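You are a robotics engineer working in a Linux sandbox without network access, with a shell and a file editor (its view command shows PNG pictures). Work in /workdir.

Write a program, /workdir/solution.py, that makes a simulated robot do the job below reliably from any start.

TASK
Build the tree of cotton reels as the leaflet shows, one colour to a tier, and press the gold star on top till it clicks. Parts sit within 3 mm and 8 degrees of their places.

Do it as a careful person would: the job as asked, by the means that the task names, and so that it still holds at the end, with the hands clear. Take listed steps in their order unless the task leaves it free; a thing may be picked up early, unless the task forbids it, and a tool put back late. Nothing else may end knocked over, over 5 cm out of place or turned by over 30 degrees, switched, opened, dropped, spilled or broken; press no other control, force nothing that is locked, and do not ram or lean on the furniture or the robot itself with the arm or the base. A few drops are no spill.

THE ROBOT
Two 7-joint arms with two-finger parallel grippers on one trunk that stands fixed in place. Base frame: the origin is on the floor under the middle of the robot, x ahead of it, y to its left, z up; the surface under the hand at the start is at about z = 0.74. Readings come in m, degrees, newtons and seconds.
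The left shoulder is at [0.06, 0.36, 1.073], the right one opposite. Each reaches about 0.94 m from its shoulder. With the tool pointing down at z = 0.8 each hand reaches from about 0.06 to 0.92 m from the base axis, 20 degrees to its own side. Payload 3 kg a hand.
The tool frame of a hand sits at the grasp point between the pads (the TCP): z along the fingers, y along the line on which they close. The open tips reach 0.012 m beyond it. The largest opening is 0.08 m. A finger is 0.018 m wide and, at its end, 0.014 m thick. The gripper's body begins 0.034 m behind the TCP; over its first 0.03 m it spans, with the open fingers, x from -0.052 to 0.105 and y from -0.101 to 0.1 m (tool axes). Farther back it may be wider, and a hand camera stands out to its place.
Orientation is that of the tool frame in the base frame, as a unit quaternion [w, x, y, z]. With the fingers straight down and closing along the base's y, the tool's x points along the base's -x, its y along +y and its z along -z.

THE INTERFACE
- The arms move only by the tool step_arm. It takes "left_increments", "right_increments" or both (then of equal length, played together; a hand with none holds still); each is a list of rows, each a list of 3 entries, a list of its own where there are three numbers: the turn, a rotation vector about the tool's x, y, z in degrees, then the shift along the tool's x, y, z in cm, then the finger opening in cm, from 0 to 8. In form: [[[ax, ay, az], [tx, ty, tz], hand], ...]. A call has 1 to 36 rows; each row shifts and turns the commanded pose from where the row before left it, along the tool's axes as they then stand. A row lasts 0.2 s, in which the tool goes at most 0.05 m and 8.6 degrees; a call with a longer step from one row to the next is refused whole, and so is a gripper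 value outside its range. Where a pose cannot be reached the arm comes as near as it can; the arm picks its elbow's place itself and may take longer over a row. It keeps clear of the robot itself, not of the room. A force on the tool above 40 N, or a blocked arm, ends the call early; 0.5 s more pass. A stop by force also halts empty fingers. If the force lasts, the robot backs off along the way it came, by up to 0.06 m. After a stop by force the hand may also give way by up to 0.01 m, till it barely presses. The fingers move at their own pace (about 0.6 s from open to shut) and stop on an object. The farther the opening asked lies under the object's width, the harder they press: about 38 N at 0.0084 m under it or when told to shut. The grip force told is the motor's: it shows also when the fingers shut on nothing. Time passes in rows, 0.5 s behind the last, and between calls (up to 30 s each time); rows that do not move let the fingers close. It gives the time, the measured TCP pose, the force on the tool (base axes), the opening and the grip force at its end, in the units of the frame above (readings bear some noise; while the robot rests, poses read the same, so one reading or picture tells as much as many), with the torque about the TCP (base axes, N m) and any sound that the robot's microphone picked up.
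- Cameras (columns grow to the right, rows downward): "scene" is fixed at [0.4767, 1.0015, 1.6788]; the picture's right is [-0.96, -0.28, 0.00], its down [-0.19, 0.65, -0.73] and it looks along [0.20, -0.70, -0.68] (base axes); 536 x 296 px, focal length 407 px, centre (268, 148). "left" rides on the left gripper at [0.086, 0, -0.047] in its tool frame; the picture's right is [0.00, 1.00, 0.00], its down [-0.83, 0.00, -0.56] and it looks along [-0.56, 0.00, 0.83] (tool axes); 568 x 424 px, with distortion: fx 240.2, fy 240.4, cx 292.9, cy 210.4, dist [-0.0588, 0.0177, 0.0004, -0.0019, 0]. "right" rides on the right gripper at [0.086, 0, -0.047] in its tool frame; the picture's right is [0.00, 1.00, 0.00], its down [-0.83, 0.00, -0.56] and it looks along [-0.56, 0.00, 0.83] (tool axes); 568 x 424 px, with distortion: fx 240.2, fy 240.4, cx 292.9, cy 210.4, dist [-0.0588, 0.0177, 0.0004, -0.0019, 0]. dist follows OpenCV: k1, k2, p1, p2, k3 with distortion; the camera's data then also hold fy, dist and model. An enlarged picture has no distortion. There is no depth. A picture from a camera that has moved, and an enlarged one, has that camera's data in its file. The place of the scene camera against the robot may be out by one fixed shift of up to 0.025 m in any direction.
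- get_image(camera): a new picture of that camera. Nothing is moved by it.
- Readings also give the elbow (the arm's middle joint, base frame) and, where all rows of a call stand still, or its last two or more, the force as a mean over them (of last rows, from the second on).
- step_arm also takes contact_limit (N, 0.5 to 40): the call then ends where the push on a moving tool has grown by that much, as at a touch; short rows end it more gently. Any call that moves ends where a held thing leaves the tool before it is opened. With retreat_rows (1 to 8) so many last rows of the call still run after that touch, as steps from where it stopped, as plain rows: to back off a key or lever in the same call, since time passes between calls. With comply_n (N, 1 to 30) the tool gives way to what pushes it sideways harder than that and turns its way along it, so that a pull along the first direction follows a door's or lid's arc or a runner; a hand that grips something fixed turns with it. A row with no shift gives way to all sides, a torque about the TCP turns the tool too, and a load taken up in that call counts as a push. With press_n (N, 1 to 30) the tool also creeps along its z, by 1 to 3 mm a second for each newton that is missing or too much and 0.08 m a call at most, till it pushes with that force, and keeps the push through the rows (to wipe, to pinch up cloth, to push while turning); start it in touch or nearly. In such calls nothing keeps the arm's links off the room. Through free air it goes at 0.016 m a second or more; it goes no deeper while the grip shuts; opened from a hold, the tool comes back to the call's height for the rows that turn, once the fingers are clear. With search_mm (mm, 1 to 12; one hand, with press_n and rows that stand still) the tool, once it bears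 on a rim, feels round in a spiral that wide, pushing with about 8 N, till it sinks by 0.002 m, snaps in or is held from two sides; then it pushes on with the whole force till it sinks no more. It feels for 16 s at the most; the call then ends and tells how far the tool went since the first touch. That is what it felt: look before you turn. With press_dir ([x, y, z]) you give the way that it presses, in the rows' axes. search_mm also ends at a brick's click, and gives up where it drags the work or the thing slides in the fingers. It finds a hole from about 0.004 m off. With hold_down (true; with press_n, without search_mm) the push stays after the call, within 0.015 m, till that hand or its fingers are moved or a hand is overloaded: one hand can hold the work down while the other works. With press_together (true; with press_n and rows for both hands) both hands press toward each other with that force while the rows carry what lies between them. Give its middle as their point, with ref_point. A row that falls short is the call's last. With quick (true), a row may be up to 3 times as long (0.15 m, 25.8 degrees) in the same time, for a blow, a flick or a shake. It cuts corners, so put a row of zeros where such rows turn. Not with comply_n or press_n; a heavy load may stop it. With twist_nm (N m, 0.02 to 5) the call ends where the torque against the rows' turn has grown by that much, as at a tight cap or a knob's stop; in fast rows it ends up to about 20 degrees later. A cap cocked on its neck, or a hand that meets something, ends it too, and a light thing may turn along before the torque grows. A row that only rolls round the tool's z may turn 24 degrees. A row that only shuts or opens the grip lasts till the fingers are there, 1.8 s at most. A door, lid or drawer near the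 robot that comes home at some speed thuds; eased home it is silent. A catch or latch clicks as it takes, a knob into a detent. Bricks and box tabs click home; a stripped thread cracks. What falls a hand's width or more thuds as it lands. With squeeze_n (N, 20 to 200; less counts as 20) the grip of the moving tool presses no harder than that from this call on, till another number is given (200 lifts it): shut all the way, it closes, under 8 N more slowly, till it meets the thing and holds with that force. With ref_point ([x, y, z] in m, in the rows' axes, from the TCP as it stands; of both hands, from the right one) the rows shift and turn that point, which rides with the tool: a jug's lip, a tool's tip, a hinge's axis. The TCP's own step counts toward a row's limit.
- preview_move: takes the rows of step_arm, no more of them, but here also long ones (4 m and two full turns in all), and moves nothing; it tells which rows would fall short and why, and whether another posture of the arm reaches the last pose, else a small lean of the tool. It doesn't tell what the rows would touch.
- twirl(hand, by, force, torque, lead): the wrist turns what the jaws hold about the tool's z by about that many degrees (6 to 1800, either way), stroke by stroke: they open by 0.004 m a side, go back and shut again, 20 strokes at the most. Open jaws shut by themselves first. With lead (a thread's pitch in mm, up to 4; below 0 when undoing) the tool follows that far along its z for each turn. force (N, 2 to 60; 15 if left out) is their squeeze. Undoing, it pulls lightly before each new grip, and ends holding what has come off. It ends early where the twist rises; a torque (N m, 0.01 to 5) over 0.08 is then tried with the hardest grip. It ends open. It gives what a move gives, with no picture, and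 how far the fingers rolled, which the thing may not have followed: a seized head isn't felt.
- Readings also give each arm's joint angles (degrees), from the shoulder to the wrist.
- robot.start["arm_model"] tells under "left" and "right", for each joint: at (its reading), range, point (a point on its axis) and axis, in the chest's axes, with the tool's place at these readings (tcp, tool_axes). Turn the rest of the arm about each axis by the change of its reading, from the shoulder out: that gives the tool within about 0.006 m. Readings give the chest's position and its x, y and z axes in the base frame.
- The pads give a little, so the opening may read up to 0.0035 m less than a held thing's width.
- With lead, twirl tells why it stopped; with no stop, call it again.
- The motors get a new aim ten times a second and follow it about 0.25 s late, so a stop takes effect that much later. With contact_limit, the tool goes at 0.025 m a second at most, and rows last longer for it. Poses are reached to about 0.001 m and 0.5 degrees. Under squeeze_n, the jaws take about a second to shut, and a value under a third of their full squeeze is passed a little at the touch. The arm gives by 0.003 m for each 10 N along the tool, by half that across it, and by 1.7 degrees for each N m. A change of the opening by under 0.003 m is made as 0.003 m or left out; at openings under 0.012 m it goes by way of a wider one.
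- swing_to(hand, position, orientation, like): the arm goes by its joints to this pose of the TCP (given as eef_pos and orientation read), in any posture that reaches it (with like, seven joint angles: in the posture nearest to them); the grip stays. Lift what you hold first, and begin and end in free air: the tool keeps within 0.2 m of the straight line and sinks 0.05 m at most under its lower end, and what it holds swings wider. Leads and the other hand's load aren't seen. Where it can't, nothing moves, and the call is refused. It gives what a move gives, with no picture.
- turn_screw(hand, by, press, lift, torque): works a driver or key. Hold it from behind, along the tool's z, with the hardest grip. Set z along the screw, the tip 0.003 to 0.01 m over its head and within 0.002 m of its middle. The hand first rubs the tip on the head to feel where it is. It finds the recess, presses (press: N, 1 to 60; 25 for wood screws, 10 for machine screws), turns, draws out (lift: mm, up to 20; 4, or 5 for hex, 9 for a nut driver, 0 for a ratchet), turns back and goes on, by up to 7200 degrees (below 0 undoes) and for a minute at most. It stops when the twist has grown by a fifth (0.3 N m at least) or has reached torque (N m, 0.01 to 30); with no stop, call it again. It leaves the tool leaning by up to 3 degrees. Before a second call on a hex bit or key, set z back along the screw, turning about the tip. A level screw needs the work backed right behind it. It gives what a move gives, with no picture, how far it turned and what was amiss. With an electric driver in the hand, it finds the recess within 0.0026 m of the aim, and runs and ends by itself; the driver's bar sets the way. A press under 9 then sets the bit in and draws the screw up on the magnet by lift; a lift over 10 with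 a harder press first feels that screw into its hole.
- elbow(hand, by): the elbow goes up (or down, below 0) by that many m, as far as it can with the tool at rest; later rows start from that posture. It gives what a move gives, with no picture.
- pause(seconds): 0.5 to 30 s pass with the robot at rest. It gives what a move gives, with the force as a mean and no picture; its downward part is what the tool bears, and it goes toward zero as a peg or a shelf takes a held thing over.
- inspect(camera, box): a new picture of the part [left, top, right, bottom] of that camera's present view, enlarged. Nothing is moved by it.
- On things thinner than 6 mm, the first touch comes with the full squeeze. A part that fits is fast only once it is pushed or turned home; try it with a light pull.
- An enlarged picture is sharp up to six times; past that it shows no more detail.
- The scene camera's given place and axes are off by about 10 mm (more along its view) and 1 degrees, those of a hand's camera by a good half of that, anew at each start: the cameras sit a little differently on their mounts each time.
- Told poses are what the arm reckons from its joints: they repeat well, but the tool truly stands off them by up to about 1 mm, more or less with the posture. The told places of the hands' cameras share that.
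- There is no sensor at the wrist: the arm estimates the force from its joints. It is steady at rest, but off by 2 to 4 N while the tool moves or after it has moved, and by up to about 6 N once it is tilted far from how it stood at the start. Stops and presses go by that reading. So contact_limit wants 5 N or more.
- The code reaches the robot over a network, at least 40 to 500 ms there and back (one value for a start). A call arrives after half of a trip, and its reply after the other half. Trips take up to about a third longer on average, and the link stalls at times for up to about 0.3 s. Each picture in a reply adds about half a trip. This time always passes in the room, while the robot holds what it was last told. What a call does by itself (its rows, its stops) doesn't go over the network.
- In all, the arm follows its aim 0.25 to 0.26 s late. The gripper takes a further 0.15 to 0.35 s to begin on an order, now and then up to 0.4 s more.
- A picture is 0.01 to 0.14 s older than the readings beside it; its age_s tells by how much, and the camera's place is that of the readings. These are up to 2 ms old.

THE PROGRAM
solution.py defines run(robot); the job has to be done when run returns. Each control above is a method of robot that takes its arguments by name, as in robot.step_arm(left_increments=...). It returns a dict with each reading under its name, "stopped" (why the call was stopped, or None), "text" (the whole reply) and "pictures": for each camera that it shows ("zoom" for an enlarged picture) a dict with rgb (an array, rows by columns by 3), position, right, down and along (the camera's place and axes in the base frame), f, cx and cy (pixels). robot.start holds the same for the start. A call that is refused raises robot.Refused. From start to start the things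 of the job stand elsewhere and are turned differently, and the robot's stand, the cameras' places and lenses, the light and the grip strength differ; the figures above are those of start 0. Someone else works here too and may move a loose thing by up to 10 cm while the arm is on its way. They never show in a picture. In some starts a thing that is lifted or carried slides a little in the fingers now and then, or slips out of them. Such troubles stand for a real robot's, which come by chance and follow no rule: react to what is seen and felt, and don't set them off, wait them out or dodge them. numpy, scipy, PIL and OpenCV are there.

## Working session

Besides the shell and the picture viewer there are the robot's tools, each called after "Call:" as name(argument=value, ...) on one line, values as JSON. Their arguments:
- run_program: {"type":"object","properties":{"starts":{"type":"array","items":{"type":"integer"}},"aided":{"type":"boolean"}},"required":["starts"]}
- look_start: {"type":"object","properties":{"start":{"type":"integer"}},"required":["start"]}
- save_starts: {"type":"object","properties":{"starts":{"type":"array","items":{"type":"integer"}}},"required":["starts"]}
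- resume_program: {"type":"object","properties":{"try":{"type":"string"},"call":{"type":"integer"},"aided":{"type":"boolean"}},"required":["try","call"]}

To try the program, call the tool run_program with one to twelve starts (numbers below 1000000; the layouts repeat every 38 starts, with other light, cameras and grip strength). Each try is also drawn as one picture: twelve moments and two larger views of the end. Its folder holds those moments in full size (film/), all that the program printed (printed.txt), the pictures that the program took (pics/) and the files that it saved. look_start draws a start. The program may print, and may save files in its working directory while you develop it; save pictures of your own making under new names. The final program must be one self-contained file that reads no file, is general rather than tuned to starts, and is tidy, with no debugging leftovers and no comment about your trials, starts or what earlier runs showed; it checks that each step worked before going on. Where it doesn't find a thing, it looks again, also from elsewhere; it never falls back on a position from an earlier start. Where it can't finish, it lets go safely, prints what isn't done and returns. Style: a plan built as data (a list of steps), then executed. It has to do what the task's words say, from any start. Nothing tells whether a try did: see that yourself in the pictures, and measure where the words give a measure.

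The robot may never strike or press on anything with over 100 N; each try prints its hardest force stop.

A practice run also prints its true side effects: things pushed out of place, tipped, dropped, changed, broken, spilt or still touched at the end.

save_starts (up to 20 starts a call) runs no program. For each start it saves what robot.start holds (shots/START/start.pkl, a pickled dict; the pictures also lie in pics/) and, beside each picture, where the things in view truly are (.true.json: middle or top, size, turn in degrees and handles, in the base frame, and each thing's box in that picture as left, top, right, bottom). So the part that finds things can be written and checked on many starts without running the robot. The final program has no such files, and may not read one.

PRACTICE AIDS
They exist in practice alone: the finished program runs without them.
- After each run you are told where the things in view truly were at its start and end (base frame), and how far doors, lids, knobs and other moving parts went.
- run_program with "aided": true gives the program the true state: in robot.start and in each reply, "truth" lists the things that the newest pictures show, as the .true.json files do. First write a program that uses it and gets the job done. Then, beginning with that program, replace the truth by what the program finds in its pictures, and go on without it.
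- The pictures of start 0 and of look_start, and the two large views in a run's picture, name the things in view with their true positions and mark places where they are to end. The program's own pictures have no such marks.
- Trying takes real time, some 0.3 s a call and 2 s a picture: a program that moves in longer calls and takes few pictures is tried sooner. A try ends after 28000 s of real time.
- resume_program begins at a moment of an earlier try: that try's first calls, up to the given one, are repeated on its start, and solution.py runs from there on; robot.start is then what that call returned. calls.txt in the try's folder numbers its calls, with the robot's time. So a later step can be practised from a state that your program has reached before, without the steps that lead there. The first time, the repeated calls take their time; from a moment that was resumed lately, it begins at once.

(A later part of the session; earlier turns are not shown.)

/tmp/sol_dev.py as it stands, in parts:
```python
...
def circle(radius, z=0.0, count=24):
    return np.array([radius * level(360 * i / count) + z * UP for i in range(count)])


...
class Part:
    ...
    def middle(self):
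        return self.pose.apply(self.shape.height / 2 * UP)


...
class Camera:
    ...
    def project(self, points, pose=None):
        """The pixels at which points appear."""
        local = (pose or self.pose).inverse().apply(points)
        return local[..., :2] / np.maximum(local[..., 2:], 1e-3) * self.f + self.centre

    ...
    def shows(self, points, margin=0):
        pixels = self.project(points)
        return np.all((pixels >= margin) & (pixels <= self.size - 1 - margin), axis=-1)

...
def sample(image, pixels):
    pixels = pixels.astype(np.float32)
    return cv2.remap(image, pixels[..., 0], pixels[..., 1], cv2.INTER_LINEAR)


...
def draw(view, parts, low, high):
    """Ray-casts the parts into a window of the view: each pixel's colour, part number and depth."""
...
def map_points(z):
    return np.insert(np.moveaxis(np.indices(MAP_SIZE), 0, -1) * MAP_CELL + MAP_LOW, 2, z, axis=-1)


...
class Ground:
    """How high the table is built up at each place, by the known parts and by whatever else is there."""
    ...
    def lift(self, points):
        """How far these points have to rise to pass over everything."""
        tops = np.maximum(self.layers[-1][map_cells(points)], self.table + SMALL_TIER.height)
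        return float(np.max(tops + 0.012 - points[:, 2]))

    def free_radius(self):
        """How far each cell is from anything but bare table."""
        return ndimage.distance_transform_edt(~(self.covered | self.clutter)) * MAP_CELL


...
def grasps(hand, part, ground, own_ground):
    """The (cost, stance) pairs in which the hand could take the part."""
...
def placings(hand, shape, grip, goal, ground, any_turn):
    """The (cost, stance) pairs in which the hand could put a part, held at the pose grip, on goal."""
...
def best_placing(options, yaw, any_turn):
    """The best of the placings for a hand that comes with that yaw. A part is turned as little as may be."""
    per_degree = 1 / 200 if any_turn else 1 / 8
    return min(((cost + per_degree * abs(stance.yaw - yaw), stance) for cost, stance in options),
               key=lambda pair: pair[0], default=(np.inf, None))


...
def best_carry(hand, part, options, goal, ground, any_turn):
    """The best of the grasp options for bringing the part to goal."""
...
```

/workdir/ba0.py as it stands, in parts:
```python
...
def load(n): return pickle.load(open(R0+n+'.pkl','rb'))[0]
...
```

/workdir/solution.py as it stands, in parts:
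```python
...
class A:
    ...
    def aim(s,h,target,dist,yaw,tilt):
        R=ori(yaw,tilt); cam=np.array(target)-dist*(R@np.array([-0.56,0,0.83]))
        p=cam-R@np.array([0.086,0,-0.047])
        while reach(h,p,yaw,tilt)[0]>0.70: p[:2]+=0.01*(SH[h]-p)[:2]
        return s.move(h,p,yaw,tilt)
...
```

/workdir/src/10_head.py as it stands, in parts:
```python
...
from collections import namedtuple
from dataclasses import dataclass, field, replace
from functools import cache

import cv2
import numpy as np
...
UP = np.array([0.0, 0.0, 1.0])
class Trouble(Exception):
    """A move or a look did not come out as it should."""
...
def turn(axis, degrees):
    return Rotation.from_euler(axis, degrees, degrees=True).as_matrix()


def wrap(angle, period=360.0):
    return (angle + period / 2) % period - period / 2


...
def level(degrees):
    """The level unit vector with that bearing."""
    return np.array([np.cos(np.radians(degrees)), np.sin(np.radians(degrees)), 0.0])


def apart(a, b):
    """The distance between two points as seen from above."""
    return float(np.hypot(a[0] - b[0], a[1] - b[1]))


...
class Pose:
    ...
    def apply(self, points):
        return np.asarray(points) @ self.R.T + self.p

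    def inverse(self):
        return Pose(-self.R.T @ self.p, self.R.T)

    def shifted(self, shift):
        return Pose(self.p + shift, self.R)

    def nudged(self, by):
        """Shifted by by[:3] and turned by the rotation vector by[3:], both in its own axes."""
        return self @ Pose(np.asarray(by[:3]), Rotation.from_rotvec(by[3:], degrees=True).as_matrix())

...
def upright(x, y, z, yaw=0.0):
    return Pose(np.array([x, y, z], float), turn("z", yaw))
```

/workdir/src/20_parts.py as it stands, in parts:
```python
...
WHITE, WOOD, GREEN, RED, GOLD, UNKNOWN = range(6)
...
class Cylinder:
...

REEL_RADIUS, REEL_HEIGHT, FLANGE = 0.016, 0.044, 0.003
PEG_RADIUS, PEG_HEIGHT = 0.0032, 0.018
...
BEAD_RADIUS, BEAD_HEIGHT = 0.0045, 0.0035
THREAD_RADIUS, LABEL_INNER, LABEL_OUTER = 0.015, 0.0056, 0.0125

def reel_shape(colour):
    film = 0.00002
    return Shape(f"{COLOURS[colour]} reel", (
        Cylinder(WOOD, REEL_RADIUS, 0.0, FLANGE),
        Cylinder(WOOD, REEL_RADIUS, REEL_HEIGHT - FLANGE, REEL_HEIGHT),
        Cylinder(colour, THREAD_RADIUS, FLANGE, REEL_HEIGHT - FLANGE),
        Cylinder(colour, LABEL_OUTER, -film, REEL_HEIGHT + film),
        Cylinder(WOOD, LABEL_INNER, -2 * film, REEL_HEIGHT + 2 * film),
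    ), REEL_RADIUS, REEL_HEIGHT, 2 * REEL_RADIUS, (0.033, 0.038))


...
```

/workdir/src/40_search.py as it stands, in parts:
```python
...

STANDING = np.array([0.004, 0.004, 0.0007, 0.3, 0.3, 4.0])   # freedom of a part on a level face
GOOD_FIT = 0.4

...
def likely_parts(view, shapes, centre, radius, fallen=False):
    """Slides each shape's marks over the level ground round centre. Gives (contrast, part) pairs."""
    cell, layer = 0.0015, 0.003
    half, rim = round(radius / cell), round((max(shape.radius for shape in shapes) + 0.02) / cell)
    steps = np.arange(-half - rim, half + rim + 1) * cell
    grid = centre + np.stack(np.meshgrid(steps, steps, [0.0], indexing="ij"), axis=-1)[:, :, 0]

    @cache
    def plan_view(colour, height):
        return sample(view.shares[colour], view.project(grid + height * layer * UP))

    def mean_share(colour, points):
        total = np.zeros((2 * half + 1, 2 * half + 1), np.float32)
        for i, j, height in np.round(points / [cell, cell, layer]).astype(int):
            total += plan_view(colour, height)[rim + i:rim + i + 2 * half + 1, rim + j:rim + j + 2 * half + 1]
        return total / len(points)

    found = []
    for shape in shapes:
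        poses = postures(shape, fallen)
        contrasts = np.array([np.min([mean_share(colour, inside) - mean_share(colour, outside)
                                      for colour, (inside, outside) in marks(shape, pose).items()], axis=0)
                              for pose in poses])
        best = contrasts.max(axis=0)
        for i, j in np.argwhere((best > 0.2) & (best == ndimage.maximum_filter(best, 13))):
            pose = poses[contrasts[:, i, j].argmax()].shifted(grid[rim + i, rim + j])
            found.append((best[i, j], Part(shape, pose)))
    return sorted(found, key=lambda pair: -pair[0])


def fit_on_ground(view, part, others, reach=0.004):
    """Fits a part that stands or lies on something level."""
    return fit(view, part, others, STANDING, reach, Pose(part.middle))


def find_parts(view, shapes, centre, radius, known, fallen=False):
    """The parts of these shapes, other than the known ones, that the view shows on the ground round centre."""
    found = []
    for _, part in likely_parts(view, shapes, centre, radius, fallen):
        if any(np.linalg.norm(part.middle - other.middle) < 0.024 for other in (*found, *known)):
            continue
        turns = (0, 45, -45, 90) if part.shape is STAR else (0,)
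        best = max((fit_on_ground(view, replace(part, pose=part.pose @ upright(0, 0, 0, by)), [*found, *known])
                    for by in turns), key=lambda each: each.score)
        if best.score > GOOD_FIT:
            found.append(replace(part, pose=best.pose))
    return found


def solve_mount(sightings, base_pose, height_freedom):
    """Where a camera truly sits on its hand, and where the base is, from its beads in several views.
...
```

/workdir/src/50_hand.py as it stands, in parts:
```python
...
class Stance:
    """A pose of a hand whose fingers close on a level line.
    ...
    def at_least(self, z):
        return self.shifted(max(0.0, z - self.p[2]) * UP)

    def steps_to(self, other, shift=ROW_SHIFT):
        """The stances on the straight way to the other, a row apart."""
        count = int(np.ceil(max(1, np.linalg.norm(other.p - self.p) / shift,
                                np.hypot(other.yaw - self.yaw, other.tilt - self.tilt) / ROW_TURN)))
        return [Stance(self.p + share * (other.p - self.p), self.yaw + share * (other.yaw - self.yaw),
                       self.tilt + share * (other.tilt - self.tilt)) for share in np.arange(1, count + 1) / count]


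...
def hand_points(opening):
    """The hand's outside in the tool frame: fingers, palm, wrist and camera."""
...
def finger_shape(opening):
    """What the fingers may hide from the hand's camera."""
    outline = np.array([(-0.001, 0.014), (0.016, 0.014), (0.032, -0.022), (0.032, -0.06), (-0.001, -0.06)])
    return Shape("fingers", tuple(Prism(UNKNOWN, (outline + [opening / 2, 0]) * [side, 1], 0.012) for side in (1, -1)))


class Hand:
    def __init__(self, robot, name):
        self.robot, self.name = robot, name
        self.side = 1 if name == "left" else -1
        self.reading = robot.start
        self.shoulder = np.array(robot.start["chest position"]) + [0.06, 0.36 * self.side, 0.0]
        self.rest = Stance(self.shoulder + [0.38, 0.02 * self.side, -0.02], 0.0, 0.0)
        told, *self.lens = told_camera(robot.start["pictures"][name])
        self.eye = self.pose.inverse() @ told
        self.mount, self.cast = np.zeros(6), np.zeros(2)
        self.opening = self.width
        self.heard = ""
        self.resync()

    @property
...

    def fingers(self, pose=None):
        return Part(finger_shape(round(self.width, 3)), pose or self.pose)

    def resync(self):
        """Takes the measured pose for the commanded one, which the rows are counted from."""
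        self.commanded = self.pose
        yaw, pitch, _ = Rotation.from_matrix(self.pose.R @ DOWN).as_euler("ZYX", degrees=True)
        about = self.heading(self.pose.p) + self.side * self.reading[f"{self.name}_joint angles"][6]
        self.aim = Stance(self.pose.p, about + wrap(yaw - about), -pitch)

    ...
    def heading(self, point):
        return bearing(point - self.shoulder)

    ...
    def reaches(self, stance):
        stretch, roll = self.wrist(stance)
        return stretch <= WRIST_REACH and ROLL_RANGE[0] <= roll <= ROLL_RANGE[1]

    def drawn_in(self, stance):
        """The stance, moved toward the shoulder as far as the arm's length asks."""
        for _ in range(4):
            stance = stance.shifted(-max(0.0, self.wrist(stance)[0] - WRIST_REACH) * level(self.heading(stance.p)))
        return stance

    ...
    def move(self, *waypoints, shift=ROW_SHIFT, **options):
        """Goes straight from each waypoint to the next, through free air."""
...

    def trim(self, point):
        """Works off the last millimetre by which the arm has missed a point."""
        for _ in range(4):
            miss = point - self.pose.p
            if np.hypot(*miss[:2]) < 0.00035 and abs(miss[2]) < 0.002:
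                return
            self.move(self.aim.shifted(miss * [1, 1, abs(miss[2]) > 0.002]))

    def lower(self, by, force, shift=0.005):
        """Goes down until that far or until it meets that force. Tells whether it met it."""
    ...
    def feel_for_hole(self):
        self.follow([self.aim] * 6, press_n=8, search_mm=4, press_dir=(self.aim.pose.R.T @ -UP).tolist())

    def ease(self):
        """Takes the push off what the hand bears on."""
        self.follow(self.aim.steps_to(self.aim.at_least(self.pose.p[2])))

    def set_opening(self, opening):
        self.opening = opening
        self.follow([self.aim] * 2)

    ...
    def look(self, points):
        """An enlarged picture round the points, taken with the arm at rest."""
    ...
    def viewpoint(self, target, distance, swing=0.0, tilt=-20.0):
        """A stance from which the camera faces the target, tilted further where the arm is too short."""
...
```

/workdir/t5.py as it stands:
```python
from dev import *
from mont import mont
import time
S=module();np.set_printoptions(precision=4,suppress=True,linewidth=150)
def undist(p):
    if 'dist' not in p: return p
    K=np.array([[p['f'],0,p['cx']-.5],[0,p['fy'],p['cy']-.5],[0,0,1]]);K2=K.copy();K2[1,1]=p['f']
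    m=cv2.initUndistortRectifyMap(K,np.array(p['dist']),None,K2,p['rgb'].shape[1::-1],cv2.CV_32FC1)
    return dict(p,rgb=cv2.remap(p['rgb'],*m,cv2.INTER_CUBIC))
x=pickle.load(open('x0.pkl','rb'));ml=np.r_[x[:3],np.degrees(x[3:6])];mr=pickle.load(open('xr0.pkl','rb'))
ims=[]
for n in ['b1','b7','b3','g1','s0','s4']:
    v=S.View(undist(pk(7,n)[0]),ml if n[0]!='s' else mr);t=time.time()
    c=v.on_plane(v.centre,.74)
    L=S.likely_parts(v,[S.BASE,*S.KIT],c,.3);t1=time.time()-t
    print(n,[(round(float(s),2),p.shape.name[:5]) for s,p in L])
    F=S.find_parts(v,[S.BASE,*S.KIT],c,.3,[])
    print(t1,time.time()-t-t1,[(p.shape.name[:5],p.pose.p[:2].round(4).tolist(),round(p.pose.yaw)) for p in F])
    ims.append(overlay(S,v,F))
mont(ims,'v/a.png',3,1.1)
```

View /workdir/v/a.png

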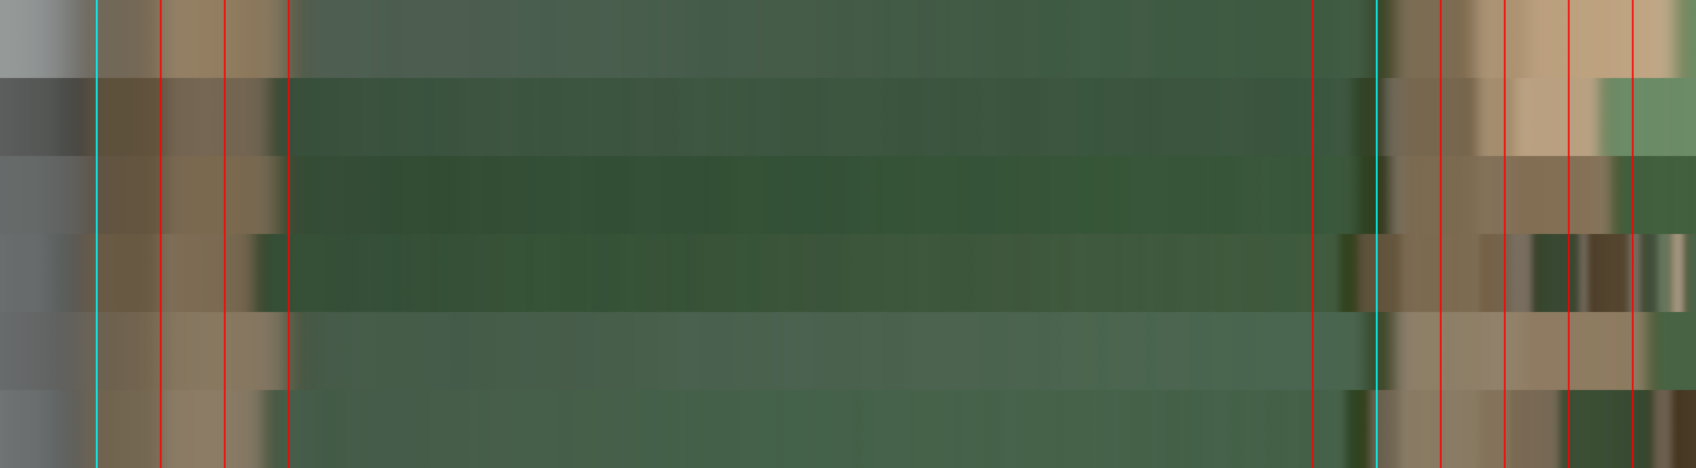

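```bash
cd /workdir && python3 - <<'EOF'
p='/workdir/src/20_parts.py';s=open(p).read()
s=s.replace("REEL_RADIUS, REEL_HEIGHT, FLANGE = 0.016, 0.044, 0.003","REEL_RADIUS, REEL_HEIGHT = 0.016, 0.044")
s=s.replace("= 0.015, 0.0056, 0.0125","= 0.01525, 0.0056, 0.0125")
s=s.replace('''        Cylinder(WOOD, REEL_RADIUS, 0.0, FLANGE),
        Cylinder(WOOD, REEL_RADIUS, REEL_HEIGHT - FLANGE, REEL_HEIGHT),
        Cylinder(colour, THREAD_RADIUS, FLANGE, REEL_HEIGHT - FLANGE),
''','''        Cylinder(WOOD, THREAD_RADIUS - film, 0.0, REEL_HEIGHT),
        Cylinder(WOOD, REEL_RADIUS, 0.0, 0.0022),
        Cylinder(WOOD, REEL_RADIUS, 0.0406, 0.0433),
        Cylinder(colour, THREAD_RADIUS, 0.0045, 0.0395),
''')
open(p,'w').write(s)
p='/workdir/src/40_search.py';s=open(p).read()
s=s.replace("0.3, 0.3, 4.0])","0.3, 0.3, 8.0])").replace("turns = (0, 45, -45, 90) if","turns = range(0, 180, 20) if").replace("best > 0.2)","best > 0.24)")
open(p,'w').write(s)
EOF
sed -i 's/^def undist/def undist_/' t5.py; python3 t6.py; python3 t1.py | tail -8; python3 t5.py | grep -v "^[bgs]"
```

```text
prez0 [0.5988 0.3296 0.8297] [0.9522 0.0712 0.3951] [ 0.07 -0.16] 0.91 
gripz0 [0.5991 0.3293 0.773 ] [0.6731 0.5109 0.8911] [-0.04  0.2 ] 0.84 
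prez4 [0.6716 0.3985 0.8299] [0.79   1.5608 0.3927] [-0.03 -0.09] 0.97 
gripz4 [0.6721 0.399  0.7729] [0.4125 0.8635 1.0822] [ 0.04 -0.34] 0.97 
overz0 [0.8156 0.0874 0.8193] [0.8391 0.2803 0.4337] [-0.39  0.04] 0.82 
overz1 [0.8155 0.1537 0.8198] [0.8142 0.694  0.0034] [-0.08 -0.19] 0.82 
overz2 [0.7652 0.045  0.8195] [1.4433 1.1236 0.1558] [-0.12 -0.22] 0.82 
overz3 [0.7654 0.1934 0.8186] [-0.0003  0.587   0.6484] [-0.18 -0.17] 0.82 
overz4 [0.7023 0.0602 0.8197] [0.4119 0.7483 0.469 ] [-0.06 -0.21] 0.92 
overz5 [0.7025 0.1789 0.8198] [ 0.7512  0.8415 -0.0353] [-0.06 -0.24] 0.89 
overz6 [0.6713 0.1201 0.8189] [-0.1041  0.568   0.6956] [-0.09  0.07] 0.95 
seat0 [0.8155 0.0877 0.7951] [2.1153 0.2026 0.5954] [-0.88 -0.21] 0.69 (array([2.4333, 0.3079, 0.0953]), 0.82)
seat1 [0.8156 0.1534 0.7955] [1.8627 0.6481 0.2447] [-0.59 -0.33] 0.68 (array([2.6545, 0.2557, 0.1359]), 0.78)
seat2 [0.764  0.0457 0.7947] [2.4875 0.2868 0.9548] [-0.63 -0.07] 0.73 (array([ 2.4784, -0.4537,  0.0406]), 0.66)
seat3 [0.7654 0.1935 0.7952] [0.5238 0.5714 0.6846] [-0.7  -0.16] 0.65 (array([ 2.1187, -0.5042,  0.3324]), 0.65)
seat4 [0.7009 0.0616 0.7948] [0.6011 0.4088 0.5285] [-0.15  0.11] 0.9 (array([ 1.71  , -0.0609,  0.1908]), 0.64)
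seat5 [0.6995 0.1813 0.7951] [1.4089 0.648  0.3027] [-0.1  -0.32] 0.89 (array([0.9701, 0.0815, 0.1069]), 0.45)
seat6 [0.6723 0.1222 0.7948] [0.3805 0.8025 0.691 ] [ 0.01 -0.32] 0.93 (array([ 1.7868, -0.0251,  0.3931]), 0.43)
sz1 [ 0.8978 -0.1735  0.7393] 0.1 0.83 | [ 0.8974 -0.1735  0.7397] -14.16 0.01 0.82 0.14
sz5 [ 0.8966 -0.1738  0.7388] 0.18 0.84 | [ 0.8969 -0.1737  0.7395] -14.02 0.09 0.83 0.13
s4 [ 0.8936 -0.1744  0.7382] 0.87 0.32 | [ 0.8983 -0.1753  0.74  ] -3.51 0.01 0.34 0.03
Tprez [ 0.8967 -0.1735  0.7387] 0.31 0.85 | [ 0.8971 -0.1737  0.7395] -13.92 0.1 0.72 0.11
Tgripz [ 0.8965 -0.175   0.7396] 1.73 0.27 | [ 0.8973 -0.1752  0.7395] -13.84 0.05 0.41 0.15
Sprez [ 0.8781 -0.0323  0.7375] 0.2 0.98 | [ 0.8782 -0.0323  0.7381] 14.3 0.1 0.97 0.19
Sgripz [ 0.8783 -0.0334  0.7378] 0.24 0.99 | [ 0.8782 -0.0334  0.7388] 14.17 0.07 0.85 0.27
Lgripz [0.8687 0.3264 0.7407] 0.14 0.76 | [0.8687 0.3264 0.7407] 22.56 0.1 0.74 0.21
1.2214462757110596 1.401235580444336 [('green', [0.5973, 0.1834], 1), ('green', [0.5987, 0.256], 2), ('red r', [0.5982, 0.0521], 1), ('red r', [0.5968, -0.0202], 2), ('green', [0.6798, 0.3358], 3), ('base', [0.7472, 0.1202], 0), ('white', [0.7172, -0.0216], 4), ('white', [0.7732, -0.0839], -1), ('small', [0.8792, -0.0342], 14), ('star', [0.896, -0.1737], 168), ('large', [0.8714, 0.3266], 23), ('white', [0.7961, -0.1766], 0), ('green', [0.5995, 0.3321], -2)]
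0.6443259716033936 1.51017165184021 [('green', [0.5977, 0.1833], -1), ('green', [0.5992, 0.2561], 2), ('red r', [0.5984, 0.0523], -2), ('red r', [0.5969, -0.02], -2), ('green', [0.6, 0.332], 0), ('green', [0.6803, 0.3361], 3), ('red r', [0.6028, -0.1184], -2), ('red r', [0.6556, -0.1536], -2), ('base', [0.7475, 0.1201], 0), ('green', [0.6736, 0.4029], 1), ('green', [0.7362, 0.39], 3), ('small', [0.8786, -0.0339], 14), ('large', [0.872, 0.3265], 22), ('white', [0.717, -0.0214], 0), ('white', [0.7728, -0.0836], 0), ('star', [0.8916, -0.1726], -175), ('white', [0.7957, -0.1764], 1)]
0.6677377223968506 1.24806809425354 [('green', [0.5968, 0.1826], 1), ('red r', [0.598, 0.0514], -1), ('base', [0.7471, 0.1201], 0), ('small', [0.8789, -0.0339], 14), ('red r', [0.5967, -0.0207], -2), ('large', [0.8709, 0.3262], 23), ('red r', [0.603, -0.1188], -1), ('white', [0.7732, -0.0841], 0), ('star', [0.896, -0.1758], 56), ('white', [0.7171, -0.0218], 0), ('white', [0.7966, -0.176], 0)]
0.6881351470947266 0.858253002166748 [('green', [0.5964, 0.4078], 1), ('green', [0.6801, 0.3339], 0), ('green', [0.5997, 0.3297], 2), ('green', [0.6732, 0.4006], 1), ('green', [0.7358, 0.3879], 2), ('green', [0.5991, 0.2539], 3), ('green', [0.5977, 0.1812], 2)]
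0.7253139019012451 1.018937110900879 [('white', [0.797, -0.1739], 2), ('white', [0.7741, -0.0824], 2), ('small', [0.8785, -0.033], 14), ('star', [0.8989, -0.1727], -21), ('white', [0.718, -0.0204], 0)]
0.6953680515289307 0.9655017852783203 [('small', [0.8785, -0.033], 14), ('white', [0.7184, -0.0202], -3), ('white', [0.774, -0.0824], -2), ('white', [0.7969, -0.1738], 2), ('star', [0.8999, -0.1735], -13)]
```

```bash
cd /workdir && python3 - <<'EOF'
p='/workdir/src/50_hand.py';s=open(p).read()
s=s.replace('''        self.heard = ""
        self.resync()
''','''        self.held = None   # the part in the fingers, with its pose in the tool frame
        self.heard = ""
        self.resync()
''')
s=s.replace('''    def fingers(self, pose=None):
        return Part(finger_shape(round(self.width, 3)), pose or self.pose)
''','''    def in_the_way(self, pose=None):
        """The fingers and what they hold, as parts, with the hand where it is or at that pose."""
        own = [Part(finger_shape(round(self.width, 3)), upright(0, 0, 0))] + [self.held] * bool(self.held)
        return [replace(part, pose=(pose or self.pose) @ part.pose) for part in own]

    def outline(self):
        """Points on the hand and on what it holds, in the tool frame."""
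        if not self.held:
            return hand_points(round(self.opening, 3))
        return np.vstack([hand_points(round(self.width, 3)), self.held.corners, self.held.pose.p])
''')
s=s.replace('''    def trim(self, point):
        """Works off the last millimetre by which the arm has missed a point."""
        for _ in range(4):
            miss = point - self.pose.p
            if np.hypot(*miss[:2]) < 0.00035 and abs(miss[2]) < 0.002:
                return
            self.move(self.aim.shifted(miss * [1, 1, abs(miss[2]) > 0.002]))
''','''    def trim(self, stance, within):
        """Works off the last millimetre by which the hand, or what it holds, is beside its place."""
        point = self.held.pose.p if self.held else np.zeros(3)
        for _ in range(4):
            miss = (stance.pose.apply(point) - self.pose.apply(point)) * [1, 1, 0]
            if np.linalg.norm(miss) < within:
                return
            self.move(self.aim.shifted(miss))
''')
open(p,'w').write(s)
EOF
cat > src/70_scene.py <<'EOF'
# ---------------------------------------------------------------------------------------------
# Keeping track of the table
# ---------------------------------------------------------------------------------------------

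SWEEP = (0.28, 0.08, -0.08, -0.28)   # sideways places at which the table is looked over
SWEEP_AHEAD, SWEEP_DISTANCE = 0.74, 0.30
HELD_FAST = np.array([0.0003, 0.0003, 0.0003, 0.3, 0.3, 0.5])
HELD_LOOSELY = np.array([0.004, 0.0007, 0.004, 1.0, 8.0, 3.0])


class Scene:
    """What is known of the table and the parts, and how the hands get about over them and look."""

    def __init__(self, robot):
        self.hands = [Hand(robot, name) for name in ("left", "right")]
        self.active = self.hands[1]
        self.table = 0.74
        self.bare = np.ones(MAP_SIZE, bool)
        self.tree = []    # the base and all that has been seated, from the bottom up
        self.loose = []

    def ground(self, without=None):
        return Ground(self.table, self.others(without), self.bare)

    def others(self, part=None):
        return [other for other in self.tree + self.loose if other is not part]

    def disc(self, shape):
        return next(part for part in self.tree if part.shape is shape)

    def due(self, shape):
        """How many parts of that shape should be lying about."""
        placed = self.tree + [hand.held for hand in self.hands if hand.held]
        return KIT[shape] - sum(part.shape is shape for part in placed)

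    def nearer_hand(self, point):
        holders = [hand for hand in self.hands if hand.held]
        return min(holders or self.hands, key=lambda hand: apart(hand.shoulder, point) - 0.1 * (hand is self.active))

    # Getting about

    def above(self, hand, stance):
        """The stance, raised until the hand and its load are clear of everything."""
        return stance.shifted(max(0.0, self.ground().lift(stance.pose.apply(hand.outline()))) * UP)

    def travel(self, hand, goal):
        """Rises as far as needed, crosses over and comes down to the goal. The other hand makes way."""
        if hand is not self.active:
            self.travel(self.active, self.active.rest)
            self.active = hand
        ground, outline = self.ground(), hand.outline()
        way = [hand.aim, hand.aim, *hand.aim.steps_to(goal), goal]
        height = max(stance.p[2] + ground.lift(stance.pose.apply(outline)) for stance in map(hand.drawn_in, way))
        hand.move(*(hand.drawn_in(stance.at_least(height)) for stance in way), goal)

    def view_of(self, hand, centre, radius, distance=0.24, swing=0.0, tilt=-20.0):
        self.travel(hand, hand.drawn_in(self.above(hand, hand.viewpoint(centre, distance, swing, tilt))))
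        return hand.look(centre + circle(radius))

    def sweep(self, swing=0.0):
        """Views that together cover the table in front of the robot, each with its hand and middle."""
        for y in SWEEP:
            hand, centre = self.hands[y < 0], np.array([SWEEP_AHEAD, y, self.table])
            yield self.view_of(hand, centre, 0.3, SWEEP_DISTANCE, swing - hand.heading(centre)), hand, centre

    # The base, and the cameras' true places

    def find_base(self):
        for swing in (0.0, 40.0):
            for view, hand, centre in self.sweep(swing):
                found = find_parts(view, [BASE], centre, 0.3, hand.in_the_way(), ROUGHLY)
                if found:
                    pose = found[0].pose
                    self.tree = [Part(BASE, upright(*pose.p[:2], self.table, wrap(pose.yaw, BASE.period)))]
                    return
        raise Trouble("the base is nowhere to be seen")

    def calibrate(self, hand):
        """Learns the camera's true place and colour cast, and the table's height, from views of the base."""
        for _ in range(3):
            base, sightings = self.tree[0], []
            for swing, tilt in ((0, -20), (45, -5), (0, 15), (-45, -5)):
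                view = self.view_of(hand, base.pose.apply(BASE.deck * UP), 0.12, 0.25, swing, tilt)
                for found in find_parts(view, [BASE], base.pose.p, 0.03, hand.in_the_way(), ROUGHLY)[:1]:
                    pose = found.pose @ upright(0, 0, 0, BASE.period * round((base.pose.yaw - found.pose.yaw) / BASE.period))
                    sightings.append((view, fit(view, Part(BASE, pose), hand.in_the_way(), ROUGHLY)))
            if len(sightings) >= 3 and all(each.score > GOOD_FIT for _, each in sightings):
                mount, pose, miss = solve_mount(sightings, base.pose, 0.02 if hand is self.hands[0] else 0.0005)
                if miss < 0.0007:
                    view, seen = sightings[0]
                    wood = sample(view.tint, view.project(seen.pose.apply(circle(0.05, BASE.deck, 90)))[None])
                    hand.mount, hand.cast = mount, np.median(wood[0], axis=0) - WOOD_TINT
                    base.pose, self.table = pose, pose.p[2]
                    return
            self.find_base()
        raise Trouble(f"the {hand.name} camera's views of the base do not agree")

    # The tree

    def follow_disc(self, view, hand, disc):
        """Fits a disc of the tree in the view and moves the tree along. Tells whether it fitted."""
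        seen = fit_on_ground(view, disc, self.others(disc) + hand.in_the_way())
        if seen.score > GOOD_FIT:
            self.move_disc(disc, seen.pose)
        return seen.score > GOOD_FIT

    def move_disc(self, disc, pose):
        """The whole tree shifts with a disc, but only what rides on it turns with it."""
        before, after = disc.pose, upright(*pose.p[:2], disc.pose.p[2], pose.yaw)
        for number, part in enumerate(self.tree):
            rides = number >= self.tree.index(disc)
            part.pose = after @ before.inverse() @ part.pose if rides else part.pose.shifted(after.p - before.p)

    def locate_tree(self):
        """Looks down on the tree for the place and turn of each disc."""
        discs = [part for part in self.tree if part.shape.pegs]
        top = discs[-1]
        for swing, distance in ((0, 0.24), (0, 0.30), (45, 0.30), (-45, 0.36)):
            hand = self.nearer_hand(top.pose.p)
            view = self.view_of(hand, top.pose.p, 0.12 if distance < 0.3 else 0.25, distance, swing)
            if not self.follow_disc(view, hand, top):
                for _, found in likely_parts(view, [top.shape], top.pose.p, 0.15)[:1]:
                    yaw = top.pose.yaw + wrap(found.pose.yaw - top.pose.yaw, top.shape.period)
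                    self.move_disc(discs[0], upright(*found.pose.p, discs[0].pose.yaw + yaw - top.pose.yaw))
                continue
            if all([self.follow_disc(view, hand, disc) for disc in discs]):
                return
        raise Trouble("the tree cannot be made out")

    # Loose parts

    def take_stock(self, view, hand, centre, radius):
        """Notes the loose parts and the bare table that the view shows round centre."""
        shapes = [shape for shape in KIT if self.due(shape)]
        hiding = self.tree + hand.in_the_way()
        found = find_parts(view, shapes, centre, radius, hiding)
        unseen = [part for part in self.loose if all(apart(part.middle, other.middle) > 0.024 for other in found)]
        unseen.sort(key=lambda part: -apart(part.middle, centre))
        self.loose = [part for shape in shapes for part in [each for each in found + unseen if each.shape is shape][:self.due(shape)]]

        points = map_points(self.table)
        drawn = draw(view, hiding + self.loose, np.zeros(2, int), view.size)
        open_view = cv2.erode((drawn.owner < 0).astype(np.float32), np.ones((7, 7)))
        pixels = view.project(points)
        shown = sample(open_view, pixels) > 0.9
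        tint = sample(cv2.GaussianBlur(view.tint, (0, 0), 1.5), pixels)
        ring = np.abs(np.linalg.norm(points - self.tree[0].pose.p, axis=-1) - BASE.radius - 0.03) < 0.015
        if hand.table_tint is None and np.sum(shown & ring) > 300:
            hand.table_tint = np.median(tint[shown & ring], axis=0)
        if hand.table_tint is not None:
            self.bare[shown] = np.linalg.norm(tint[shown] - hand.table_tint, axis=-1) < 0.13

    def survey(self, swing=0.0):
        for view, hand, centre in self.sweep(swing):
            self.take_stock(view, hand, centre, 0.3)

    def look_round(self, point, radius=0.14):
        centre = np.array([*point[:2], self.table])
        hand = self.nearer_hand(centre)
        self.take_stock(self.view_of(hand, centre, radius + 0.03), hand, centre, radius)

    # What a hand holds

    def check_grip(self, hand):
        """Looks whether the held part has slid in the fingers, and notes how it now sits."""
        fingers, part = hand.in_the_way()
        view = hand.look(np.vstack([part.corners, part.pose.apply(circle(part.shape.radius + 0.005, -0.008))]))
        others, pivot = self.others() + [fingers], upright(*hand.pose.p, hand.aim.yaw)
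        best = fit(view, part, others, HELD_FAST, 0.001, pivot)
        best = best._replace(score=best.score + 0.06)
        for drop, pitch in ((0, 0), (0.005, 0), (0.01, 0), *((drop, pitch) for pitch in (-12, 12, -25, 25) for drop in (0, 0.006))):
            pose = pivot.nudged([0, 0, -drop, 0, pitch, 0]) @ pivot.inverse() @ part.pose
            best = max(best, fit(view, replace(part, pose=pose), others, HELD_LOOSELY, 0.004, pivot), key=lambda each: each.score)
            if best.score > 0.7:
                break
        if best.score > GOOD_FIT:
            hand.held.pose = hand.pose.inverse() @ best.pose

    def sight(self, hand, place, disc):
        """A stance close above the place from which the camera sees the disc's beads past the hand's load."""
        beads = disc.pose.apply(np.array(disc.shape.beads))
        best = None
        for ahead, aside in ((0, 0), (0.04, 0), (0, 0.05), (0, -0.05), (0.08, 0), (0, 0.1), (0, -0.1), (0.12, 0), (0.05, 0.13), (0.05, -0.13)):
            stance = self.above(hand, place.shifted(turn("z", place.yaw) @ [ahead, aside, 0]))
            camera, parts = hand.camera(stance.pose), [disc, *self.tree, *hand.in_the_way(stance.pose)]
            pixels = np.round(camera.project(beads[camera.shows(beads, 15)])).astype(int)
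            count = sum(np.all(draw(camera, parts, pixel - 2, pixel + 3).owner == 0)
                        and draw(camera, parts, pixel, pixel + 1).colour[0, 0] == RED for pixel in pixels)
            if hand.reaches(stance) and (best is None or count > best[0]):
                best = count, stance
                if count >= min(3, len(beads) - 1):
                    break
        return best[1]


EOF
cat > src/80_job.py <<'EOF'
# ---------------------------------------------------------------------------------------------
# The job
# ---------------------------------------------------------------------------------------------

ATTEMPTS = 12
TOUCH, BUMP = 7.0, 10.0
FIRM_IN_FINGERS, FIRM = 18.0, 36.0


def socket_pose(disc, socket, base):
    """Where a part ends that goes on that peg of the disc, or on its post."""
    at = (disc.shape.deck + POST_HEIGHT) * UP if socket == POST else disc.shape.pegs[socket]
    return upright(*disc.pose.apply(at), base.pose.yaw)


class Builder:
    def __init__(self, robot):
        self.scene = Scene(robot)
        self.clicked = False

    # The steps of the plan

    def get_bearings(self):
        scene = self.scene
        scene.find_base()
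        for hand in scene.hands:
            scene.calibrate(hand)
        scene.bare[:] = False
        scene.survey()

    def fit_part(self, shape, disc_shape, socket):
        """Takes a loose part of that shape and seats it, by way of a free spot if it has to."""
        disc = self.scene.disc(disc_shape)
        for _ in range(ATTEMPTS):
            try:
                goal = socket_pose(disc, socket, self.scene.tree[0])
                carry = self.choose_carry(shape, goal)
                self.pick(carry)
                if carry.goal is not goal:
                    self.set_down(carry.hand, carry.goal)
                    continue
                self.seat(carry.hand, disc, socket)
                self.leave_seated(carry.hand, disc, socket)
                return
            except Trouble as trouble:
                print(f"Trying again: {trouble}")
                self.free_hand()
        raise Trouble(f"no {shape.name} could be seated")

    def true_up(self, shape):
        """Turns a tier by the tip of its post until it lines up with the base."""
        scene, tier = self.scene, self.scene.disc(shape)
        for _ in range(5):
            scene.locate_tree()
            error = wrap(scene.tree[0].pose.yaw - tier.pose.yaw, shape.period)
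            if abs(error) < 1.2:
                return
            tip, opening = tier.pose.apply((shape.height + 0.004) * UP), 2 * POST_RADIUS + RELEASE_GAP
            hand = min(scene.hands, key=lambda hand: apart(hand.shoulder, tip))
            grasp = Stance(tip, hand.heading(tip), 0.0)
            self.close_in(hand, grasp, opening)
            hand.set_opening(0.0)
            hand.move(replace(hand.aim, yaw=hand.aim.yaw + error))
            scene.move_disc(tier, tier.pose @ upright(0, 0, 0, error))
            self.let_go(hand)
        raise Trouble(f"the {shape.name} does not line up with the base")

    def press_star(self):
        """Unless it has clicked already, pushes the star home with the fingertips on its two level arms."""
        scene, star = self.scene, self.scene.tree[-1]
        for _ in range(3):
            if self.clicked:
                return
            arms = star.pose.apply((STAR.grip_heights[0] + 0.012) * UP)
            hand = min(scene.hands, key=lambda hand: apart(hand.shoulder, arms))
            hand.opening = 0.024
            over = scene.above(hand, Stance(arms, wrap(star.pose.yaw, 180), 0.0))
            scene.travel(hand, over)
            hand.trim(over, 0.0005)
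            hand.lower(hand.pose.p[2] - arms[2] + 0.02, FIRM, shift=0.002)
            self.listen(hand)
            hand.move(over)
        if not self.clicked:
            raise Trouble("the star does not click")

    def stand_clear(self):
        self.scene.travel(self.scene.active, self.scene.active.rest)

    # Choosing

    def choose_carry(self, shape, goal):
        """The easiest way to get a part of that shape to the goal, or nearer to it, after a fresh look."""
        scene = self.scene
        for swing in (0.0, 40.0, -40.0):
            if not any(part.shape is shape for part in scene.loose):
                scene.survey(swing)
        parts = [part for part in scene.loose if part.shape is shape]
        if not parts:
            raise Trouble(f"no {shape.name} is to be seen")
        first = min(parts, key=lambda part: apart(part.middle, goal.p) + self.crowding(part))
        scene.look_round(first.middle)
        parts = sorted((part for part in scene.loose if part.shape is shape), key=lambda part: apart(part.middle, first.middle))
        if not parts or apart(parts[0].middle, first.middle) > 0.14:
            raise Trouble(f"the {shape.name} has gone from its place")
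        best = self.carry_to(parts[0], goal)
        if best.cost > 3.5:
            relayed = self.relay(parts[0], goal)
            best = relayed if relayed.cost < best.cost else best
        if best is NO_CARRY:
            raise Trouble(f"neither hand can get at the {shape.name}")
        return best

    def crowding(self, part):
        return sum(max(0.0, 0.045 + other.shape.radius - apart(part.middle, other.middle)) * 5 for other in self.scene.others(part))

    def carry_to(self, part, goal, ground=None):
        scene = self.scene
        ground, own = ground or scene.ground(without=part), Ground(scene.table, [part], np.ones(MAP_SIZE, bool))
        any_turn = not part.shape.period
        return min((best_carry(hand, part, grasps(hand, part, ground, own), goal, ground, any_turn) for hand in scene.hands),
                   key=lambda carry: carry.cost)

    def free_spots(self, shape, near, ground):
        """Places on the bare table with room for a part of that shape, the roomy ones near that point first."""
        room, points = ground.free_radius()[::5, ::5] - shape.radius, map_points(self.scene.table)[::5, ::5]
        rank = np.linalg.norm((points - near)[..., :2], axis=-1) - 3 * np.minimum(room, 0.04)
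        spots = []
        for point in points[room > 0.012][np.argsort(rank[room > 0.012])]:
            if all(apart(point, spot) > 0.04 for spot in spots):
                spots.append(point)
                yield upright(*point, self.scene.tree[0].pose.yaw)

    def relay(self, part, goal):
        """A carry to a free spot, from which the part can be taken on to the goal."""
        scene = self.scene
        ground, best = scene.ground(without=part), NO_CARRY
        between = (goal.p + part.middle + np.mean([hand.shoulder for hand in scene.hands], axis=0) * 0.5) / 2.5
        for spot in islice(self.free_spots(part.shape, between, ground), 10):
            onward = self.carry_to(Part(part.shape, spot), goal, ground)
            if onward.cost + 1.0 < best.cost and apart(spot.p, part.middle) > 0.03:
                first = self.carry_to(part, spot, ground)
                cost = max(first.cost, onward.cost + 1.0)
                best = first._replace(cost=cost) if cost < best.cost else best
            if best.cost < 3.0:
                break
        return best

    # Handling

    def close_in(self, hand, grasp, opening):
        """Brings the open fingers down to the grasp."""
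        hand.opening = opening
        over = self.scene.above(hand, grasp)
        self.scene.travel(hand, over)
        hand.trim(over, 0.0007)
        if hand.lower(over.p[2] - grasp.p[2], BUMP) and hand.pose.p[2] > grasp.p[2] + 0.003:
            raise Trouble("something is in the way of the fingers")

    def pick(self, carry):
        scene, hand, part = self.scene, carry.hand, carry.part
        hand.opening = part.shape.grip_width + GRIP_GAP
        scene.travel(hand, scene.above(hand, carry.grasp))
        seen = self.look_at(hand, part)
        if seen.score < GOOD_FIT:
            raise Trouble(f"the {part.shape.name} is no longer where it was")
        turned = wrap(seen.pose.yaw - part.pose.yaw) if part.shape is STAR else 0.0
        grasp = Stance(carry.grasp.p + (seen.pose.p - part.pose.p) * [1, 1, 0], carry.grasp.yaw + turned, carry.grasp.tilt)
        part.pose = seen.pose
        self.close_in(hand, grasp, hand.opening)
        hand.set_opening(0.0)
        if abs(hand.width - part.shape.grip_width + 0.001) > 0.003:
            raise Trouble(f"the fingers have not closed on the {part.shape.name}")
        seen = self.look_at(hand, part)
        scene.loose.remove(part)
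        hand.held = Part(part.shape, hand.pose.inverse() @ (seen.pose if seen.score > 0.3 else part.pose))

    def look_at(self, hand, part):
        view = hand.look(np.vstack([part.corners, part.pose.apply(circle(part.shape.radius + 0.006))]))
        return fit_on_ground(view, part, self.scene.others(part) + hand.in_the_way())

    def placing(self, hand, goal):
        """The best stance in which the hand can put what it holds on the goal."""
        any_turn = not hand.held.shape.period
        options = placings(hand, hand.held.shape, hand.held.pose, goal, self.scene.ground(), any_turn)
        stance = best_placing(options, hand.aim.yaw, any_turn)[1]
        if stance is None:
            raise Trouble(f"the {hand.held.shape.name} cannot be put there as it sits in the fingers")
        return stance

    def take_aim(self, hand, disc, socket):
        """Looks at the held part and at the disc from close by. Gives the stance that seats the part."""
        scene = self.scene
        for _ in range(4):
            place = self.placing(hand, socket_pose(disc, socket, scene.tree[0]))
            scene.travel(hand, scene.sight(hand, place, disc))
            scene.check_grip(hand)
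            if not scene.follow_disc(hand.look(disc.corners), hand, disc):
                scene.locate_tree()
                continue
            place = self.placing(hand, socket_pose(disc, socket, scene.tree[0]))
            if abs(place.yaw - hand.aim.yaw) < 10 and abs(place.tilt - hand.aim.tilt) < 3:
                return place
        raise Trouble("the part cannot be lined up with its place")

    def seat(self, hand, disc, socket):
        """Lowers the held part over its peg or post, feeling for the hole if it has to."""
        entry = SPIGOT_HEIGHT if socket == POST else PEG_HEIGHT
        for attempt in range(4):
            place = self.take_aim(hand, disc, socket)
            over = self.scene.above(hand, place)
            self.scene.travel(hand, over)
            hand.heard = ""
            if not hand.lower(over.p[2] - place.p[2] - entry - 0.004, BUMP):
                hand.trim(place, 0.00035)
                hand.lower(entry + 0.01, TOUCH, shift=0.003)
                if attempt and entry - 0.003 < hand.pose.p[2] - place.p[2] < entry + 0.003:
                    hand.feel_for_hole()
                if hand.held.shape is STAR and hand.pose.p[2] - place.p[2] < entry - 0.003:
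                    self.listen(hand)
                    if not self.clicked:
                        hand.lower(hand.pose.p[2] - place.p[2] + 0.008, FIRM_IN_FINGERS, shift=0.002)
                    self.listen(hand)
                    return
                if hand.pose.p[2] - place.p[2] < 0.003:
                    return
            hand.move(hand.aim.at_least(over.p[2]))
        raise Trouble(f"the {hand.held.shape.name} does not go down over its place")

    def listen(self, hand):
        self.clicked |= "snap" in hand.heard or "click" in hand.heard

    def let_go(self, hand):
        """Opens the fingers and lifts them clear."""
        hand.ease()
        hand.set_opening(min(0.08, hand.width + RELEASE_GAP))
        hand.held = None
        hand.move(hand.drawn_in(self.scene.above(hand, hand.aim)))

    def leave_seated(self, hand, disc, socket):
        """Lets go of the seated part and looks whether it has stayed in its place."""
        goal = socket_pose(disc, socket, self.scene.tree[0])
        part = Part(hand.held.shape, upright(*goal.p, hand.in_the_way()[1].pose.yaw), on=disc)
        self.scene.tree.append(part)
        self.let_go(hand)
        seen = self.look_at(hand, part)
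        if part.shape is not STAR and (seen.score < GOOD_FIT or np.linalg.norm(seen.pose.p - goal.p) > 0.004):
            self.scene.tree.remove(part)
            raise Trouble(f"the {part.shape.name} has not stayed in its place")
        part.pose = upright(*goal.p, seen.pose.yaw)

    def set_down(self, hand, spot):
        """Stands the held part on a free spot of the table."""
        scene = self.scene
        scene.travel(hand, scene.above(hand, self.placing(hand, spot)))
        scene.check_grip(hand)
        place = self.placing(hand, spot)
        scene.travel(hand, scene.above(hand, place))
        if not hand.lower(hand.aim.p[2] - place.p[2] - 0.006, BUMP):
            hand.lower(0.014, TOUCH, shift=0.003)
        if hand.pose.p[2] > place.p[2] + 0.005:
            raise Trouble("the spot is not free")
        scene.loose.append(Part(hand.held.shape, spot))
        self.let_go(hand)

    def free_hand(self):
        """After a mishap, leaves the working hand empty and clear of everything."""
        scene, hand = self.scene, self.scene.active
        if hand.held and hand.width > hand.held.shape.grip_width / 3:
            hand.move(hand.drawn_in(scene.above(hand, hand.aim)))
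            for spot in islice(self.free_spots(hand.held.shape, hand.pose.p, scene.ground()), 30):
                try:
                    return self.set_down(hand, spot)
                except Trouble:
                    if hand.width < hand.held.shape.grip_width / 3:
                        break
        hand.held = None
        self.let_go(hand)


Step = namedtuple("Step", "text action details")


def make_plan():
    plan = [Step("find the base and the parts", Builder.get_bearings, ())]
    for disc, reel, cover in LEAFLET:
        far_first = sorted(range(len(disc.pegs)), key=lambda peg: -disc.pegs[peg][0])
        plan += [Step(f"put {reel.name} {number} of {len(far_first)} on the {disc.name}", Builder.fit_part, (reel, disc, peg))
                 for number, peg in enumerate(far_first, 1)]
        if disc is not BASE:
            plan.append(Step(f"see that the {disc.name} is still lined up", Builder.true_up, (disc,)))
        plan.append(Step(f"put the {cover.name} on the post of the {disc.name}", Builder.fit_part, (cover, disc, POST)))
        if cover is not STAR:
            plan.append(Step(f"line the {cover.name} up with the base", Builder.true_up, (cover,)))
    return plan + [Step("press the star till it clicks", Builder.press_star, ()),
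                   Step("take the hands clear", Builder.stand_clear, ())]


def run(robot):
    builder, plan = Builder(robot), make_plan()
    for number, step in enumerate(plan):
        try:
            step.action(builder, *step.details)
        except (Trouble, robot.Refused) as trouble:
            print(f"Stopped: {trouble}")
            print("Not done: " + "; ".join(later.text for later in plan[number:]))
            with suppress(Trouble, robot.Refused):
                builder.free_hand()
                builder.stand_clear()
            return
        print(f"Done: {step.text}")
EOF
python3 - <<'EOF'
def sub(p,a,b):
    s=open(p).read();assert a in s,(p,a);open(p,'w').write(s.replace(a,b))
sub('/workdir/src/10_head.py','from functools import cache\n','from functools import cache\nfrom itertools import islice\n')
sub('/workdir/src/10_head.py','from dataclasses','from contextlib import suppress\nfrom dataclasses')
sub('/workdir/src/50_hand.py','self.mount, self.cast = np.zeros(6), np.zeros(2)','self.mount, self.cast, self.table_tint = np.zeros(6), np.zeros(2), None')
p='/workdir/src/40_search.py'
sub(p,'GOOD_FIT = 0.4','ROUGHLY = np.array([0.01, 0.01, 0.01, 1.5, 1.5, 8.0])        # and before the camera is calibrated\nGOOD_FIT = 0.4')
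sub(p,'''def fit_on_ground(view, part, others, reach=0.004):
    """Fits a part that stands or lies on something level."""
    return fit(view, part, others, STANDING, reach, Pose(part.middle))''','''def fit_on_ground(view, part, others, freedom=STANDING):
    """Fits a part that stands or lies on something level."""
    return fit(view, part, others, freedom, pivot=Pose(part.middle))''')
sub(p,'known, fallen=False):','known, freedom=STANDING, fallen=False):')
sub(p,'[*found, *known])\n','[*found, *known], freedom)\n')
EOF
cat > devtail.py <<'EOF'


# ======================= development logging (not part of the final program) =======================
import time as _time, pickle as _pickle, traceback as _tb
np.set_printoptions(precision=4, suppress=True, linewidth=200)
_n = [0]; _log = []; _B = [None]
class _Rec:
    def __init__(s, r): s.r = r; s.start = r.start; s.Refused = r.Refused
    def __getattr__(s, name):
        def call(**kw):
            out = getattr(s.r, name)(**kw); _n[0] += 1
            pics = {k: dict(v, rgb=cv2.imencode('.png', v['rgb'])[1]) for k, v in (out.get('pictures') or {}).items()}
            _log.append((name, kw, dict(out, pictures=pics)))
            if name == 'step_arm':
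                h = 'left' if 'left_increments' in kw else 'right'
                extra = [l[:150] for l in out['text'].split('\n') if not l.startswith(('left_', 'right_', 'clock', 'chest', 'left joints', 'right joints'))]
                print('   #%d t%.1f %s rows %d %s -> %s F%s w%.4f q%s %s' % (_n[0], out['clock'], h[0], len(kw[h + '_increments']), {k: v for k, v in kw.items() if 'incr' not in k and k != 'press_dir'} or '', out[h + '_eef_pos'], out[h + '_force'], out[h + '_gripper_width'], [round(q) for q in out[h + '_joint angles']], extra or ''))
            else:
                print('   #%d t%.1f %s %s' % (_n[0], out.get('clock', 0), name, {k: v for k, v in kw.items() if 'incr' not in k}))
            return out
        return call
def _f(x):
    if isinstance(x, Part): return '<%s %s>' % (x.shape.name, _f(x.pose))
    if isinstance(x, Pose): return '%s y%.1f l%.1f' % (x.p, x.yaw, x.lean)
    if isinstance(x, Stance): return 'St(%s y%.1f t%.1f)' % (x.p, x.yaw, x.tilt)
    if isinstance(x, Fit): return 'Fit(%s s%.2f)' % (_f(x.pose), x.score)
    if isinstance(x, Carry): return 'Carry(%.2f %s %s %s -> %s)' % (x.cost, _f(x.hand), _f(x.part), _f(x.grasp), _f(x.goal))
    if isinstance(x, (Hand, Shape)): return x.name
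    if isinstance(x, (View, Scene, Builder, Ground)): return ''
    if isinstance(x, (list, tuple)): return '[' + ', '.join(_f(y) for y in x) + ']'
    if isinstance(x, float): return '%.4g' % x
    return str(x)
def _trace(owner, name, args=True, after=None):
    fn = owner[name] if isinstance(owner, dict) else getattr(owner, name)
    def w(*a, **k):
        t = _time.process_time(); out = fn(*a, **k)
        print(' %s(%s) = %s %s [%.1fs]' % (name, ' '.join(_f(x) for x in a).strip() if args else '', _f(out), after(*a) if after else '', _time.process_time() - t))
        return out
    if isinstance(owner, dict): owner[name] = w
    else: setattr(owner, name, w)
_fit0 = fit; _last = []
def fit(*a, **k):
    out = _fit0(*a, **k); _last.append(out); return out
def _fits(*a):
    s = ' '.join(_f(x) for x in _last[-13:]); _last.clear(); return s
def _grip(sc, h):
    best = max(_last, key=lambda f: f.score); s = 'scores %s held %s' % ([round(f.score, 2) for f in _last], _f(h.held)); _last.clear(); return s
def _clear(owner, name):
    fn = getattr(owner, name)
    def w(*a, **k): _last.clear(); return fn(*a, **k)
    setattr(owner, name, w)
_trace(globals(), 'solve_mount', False); _trace(globals(), 'find_parts', False)
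_trace(Scene, 'calibrate', after=lambda s, h: (h.mount, h.cast))
_trace(Scene, 'follow_disc', after=_fits); _clear(Scene, 'follow_disc')
_trace(Scene, 'check_grip', after=_grip); _clear(Scene, 'check_grip')
_trace(Scene, 'sight', False)
for _name in ('choose_carry', 'look_at', 'take_aim', 'relay'): _trace(Builder, _name)
_trace(Builder, 'pick', False, after=lambda b, c: _f(c.hand.held))
_trace(Scene, 'survey', after=lambda s, *a: (_f(s.loose), cv2.imwrite('bare%d.png' % _n[0], (s.bare * 128 + s.ground().covered * 127).astype(np.uint8))))
_run0 = run
def run(robot):
    try: _run0(_Rec(robot))
    except Exception: _tb.print_exc(); print(_tb.format_exc())
    finally:
        _pickle.dump((robot.start, _log), open('log.pkl', 'wb')); print('calls', _n[0], 'cpu', _time.process_time())
EOF
cat > mk.sh <<'EOF'
#!/bin/bash
cd /workdir; cat src/*.py > solution.py; [ "$1" = final ] || cat devtail.py >> solution.py
python3 -c "import solution" && wc -l solution.py
EOF
chmod +x mk.sh; ./mk.sh
```

```text
1461 solution.py
```

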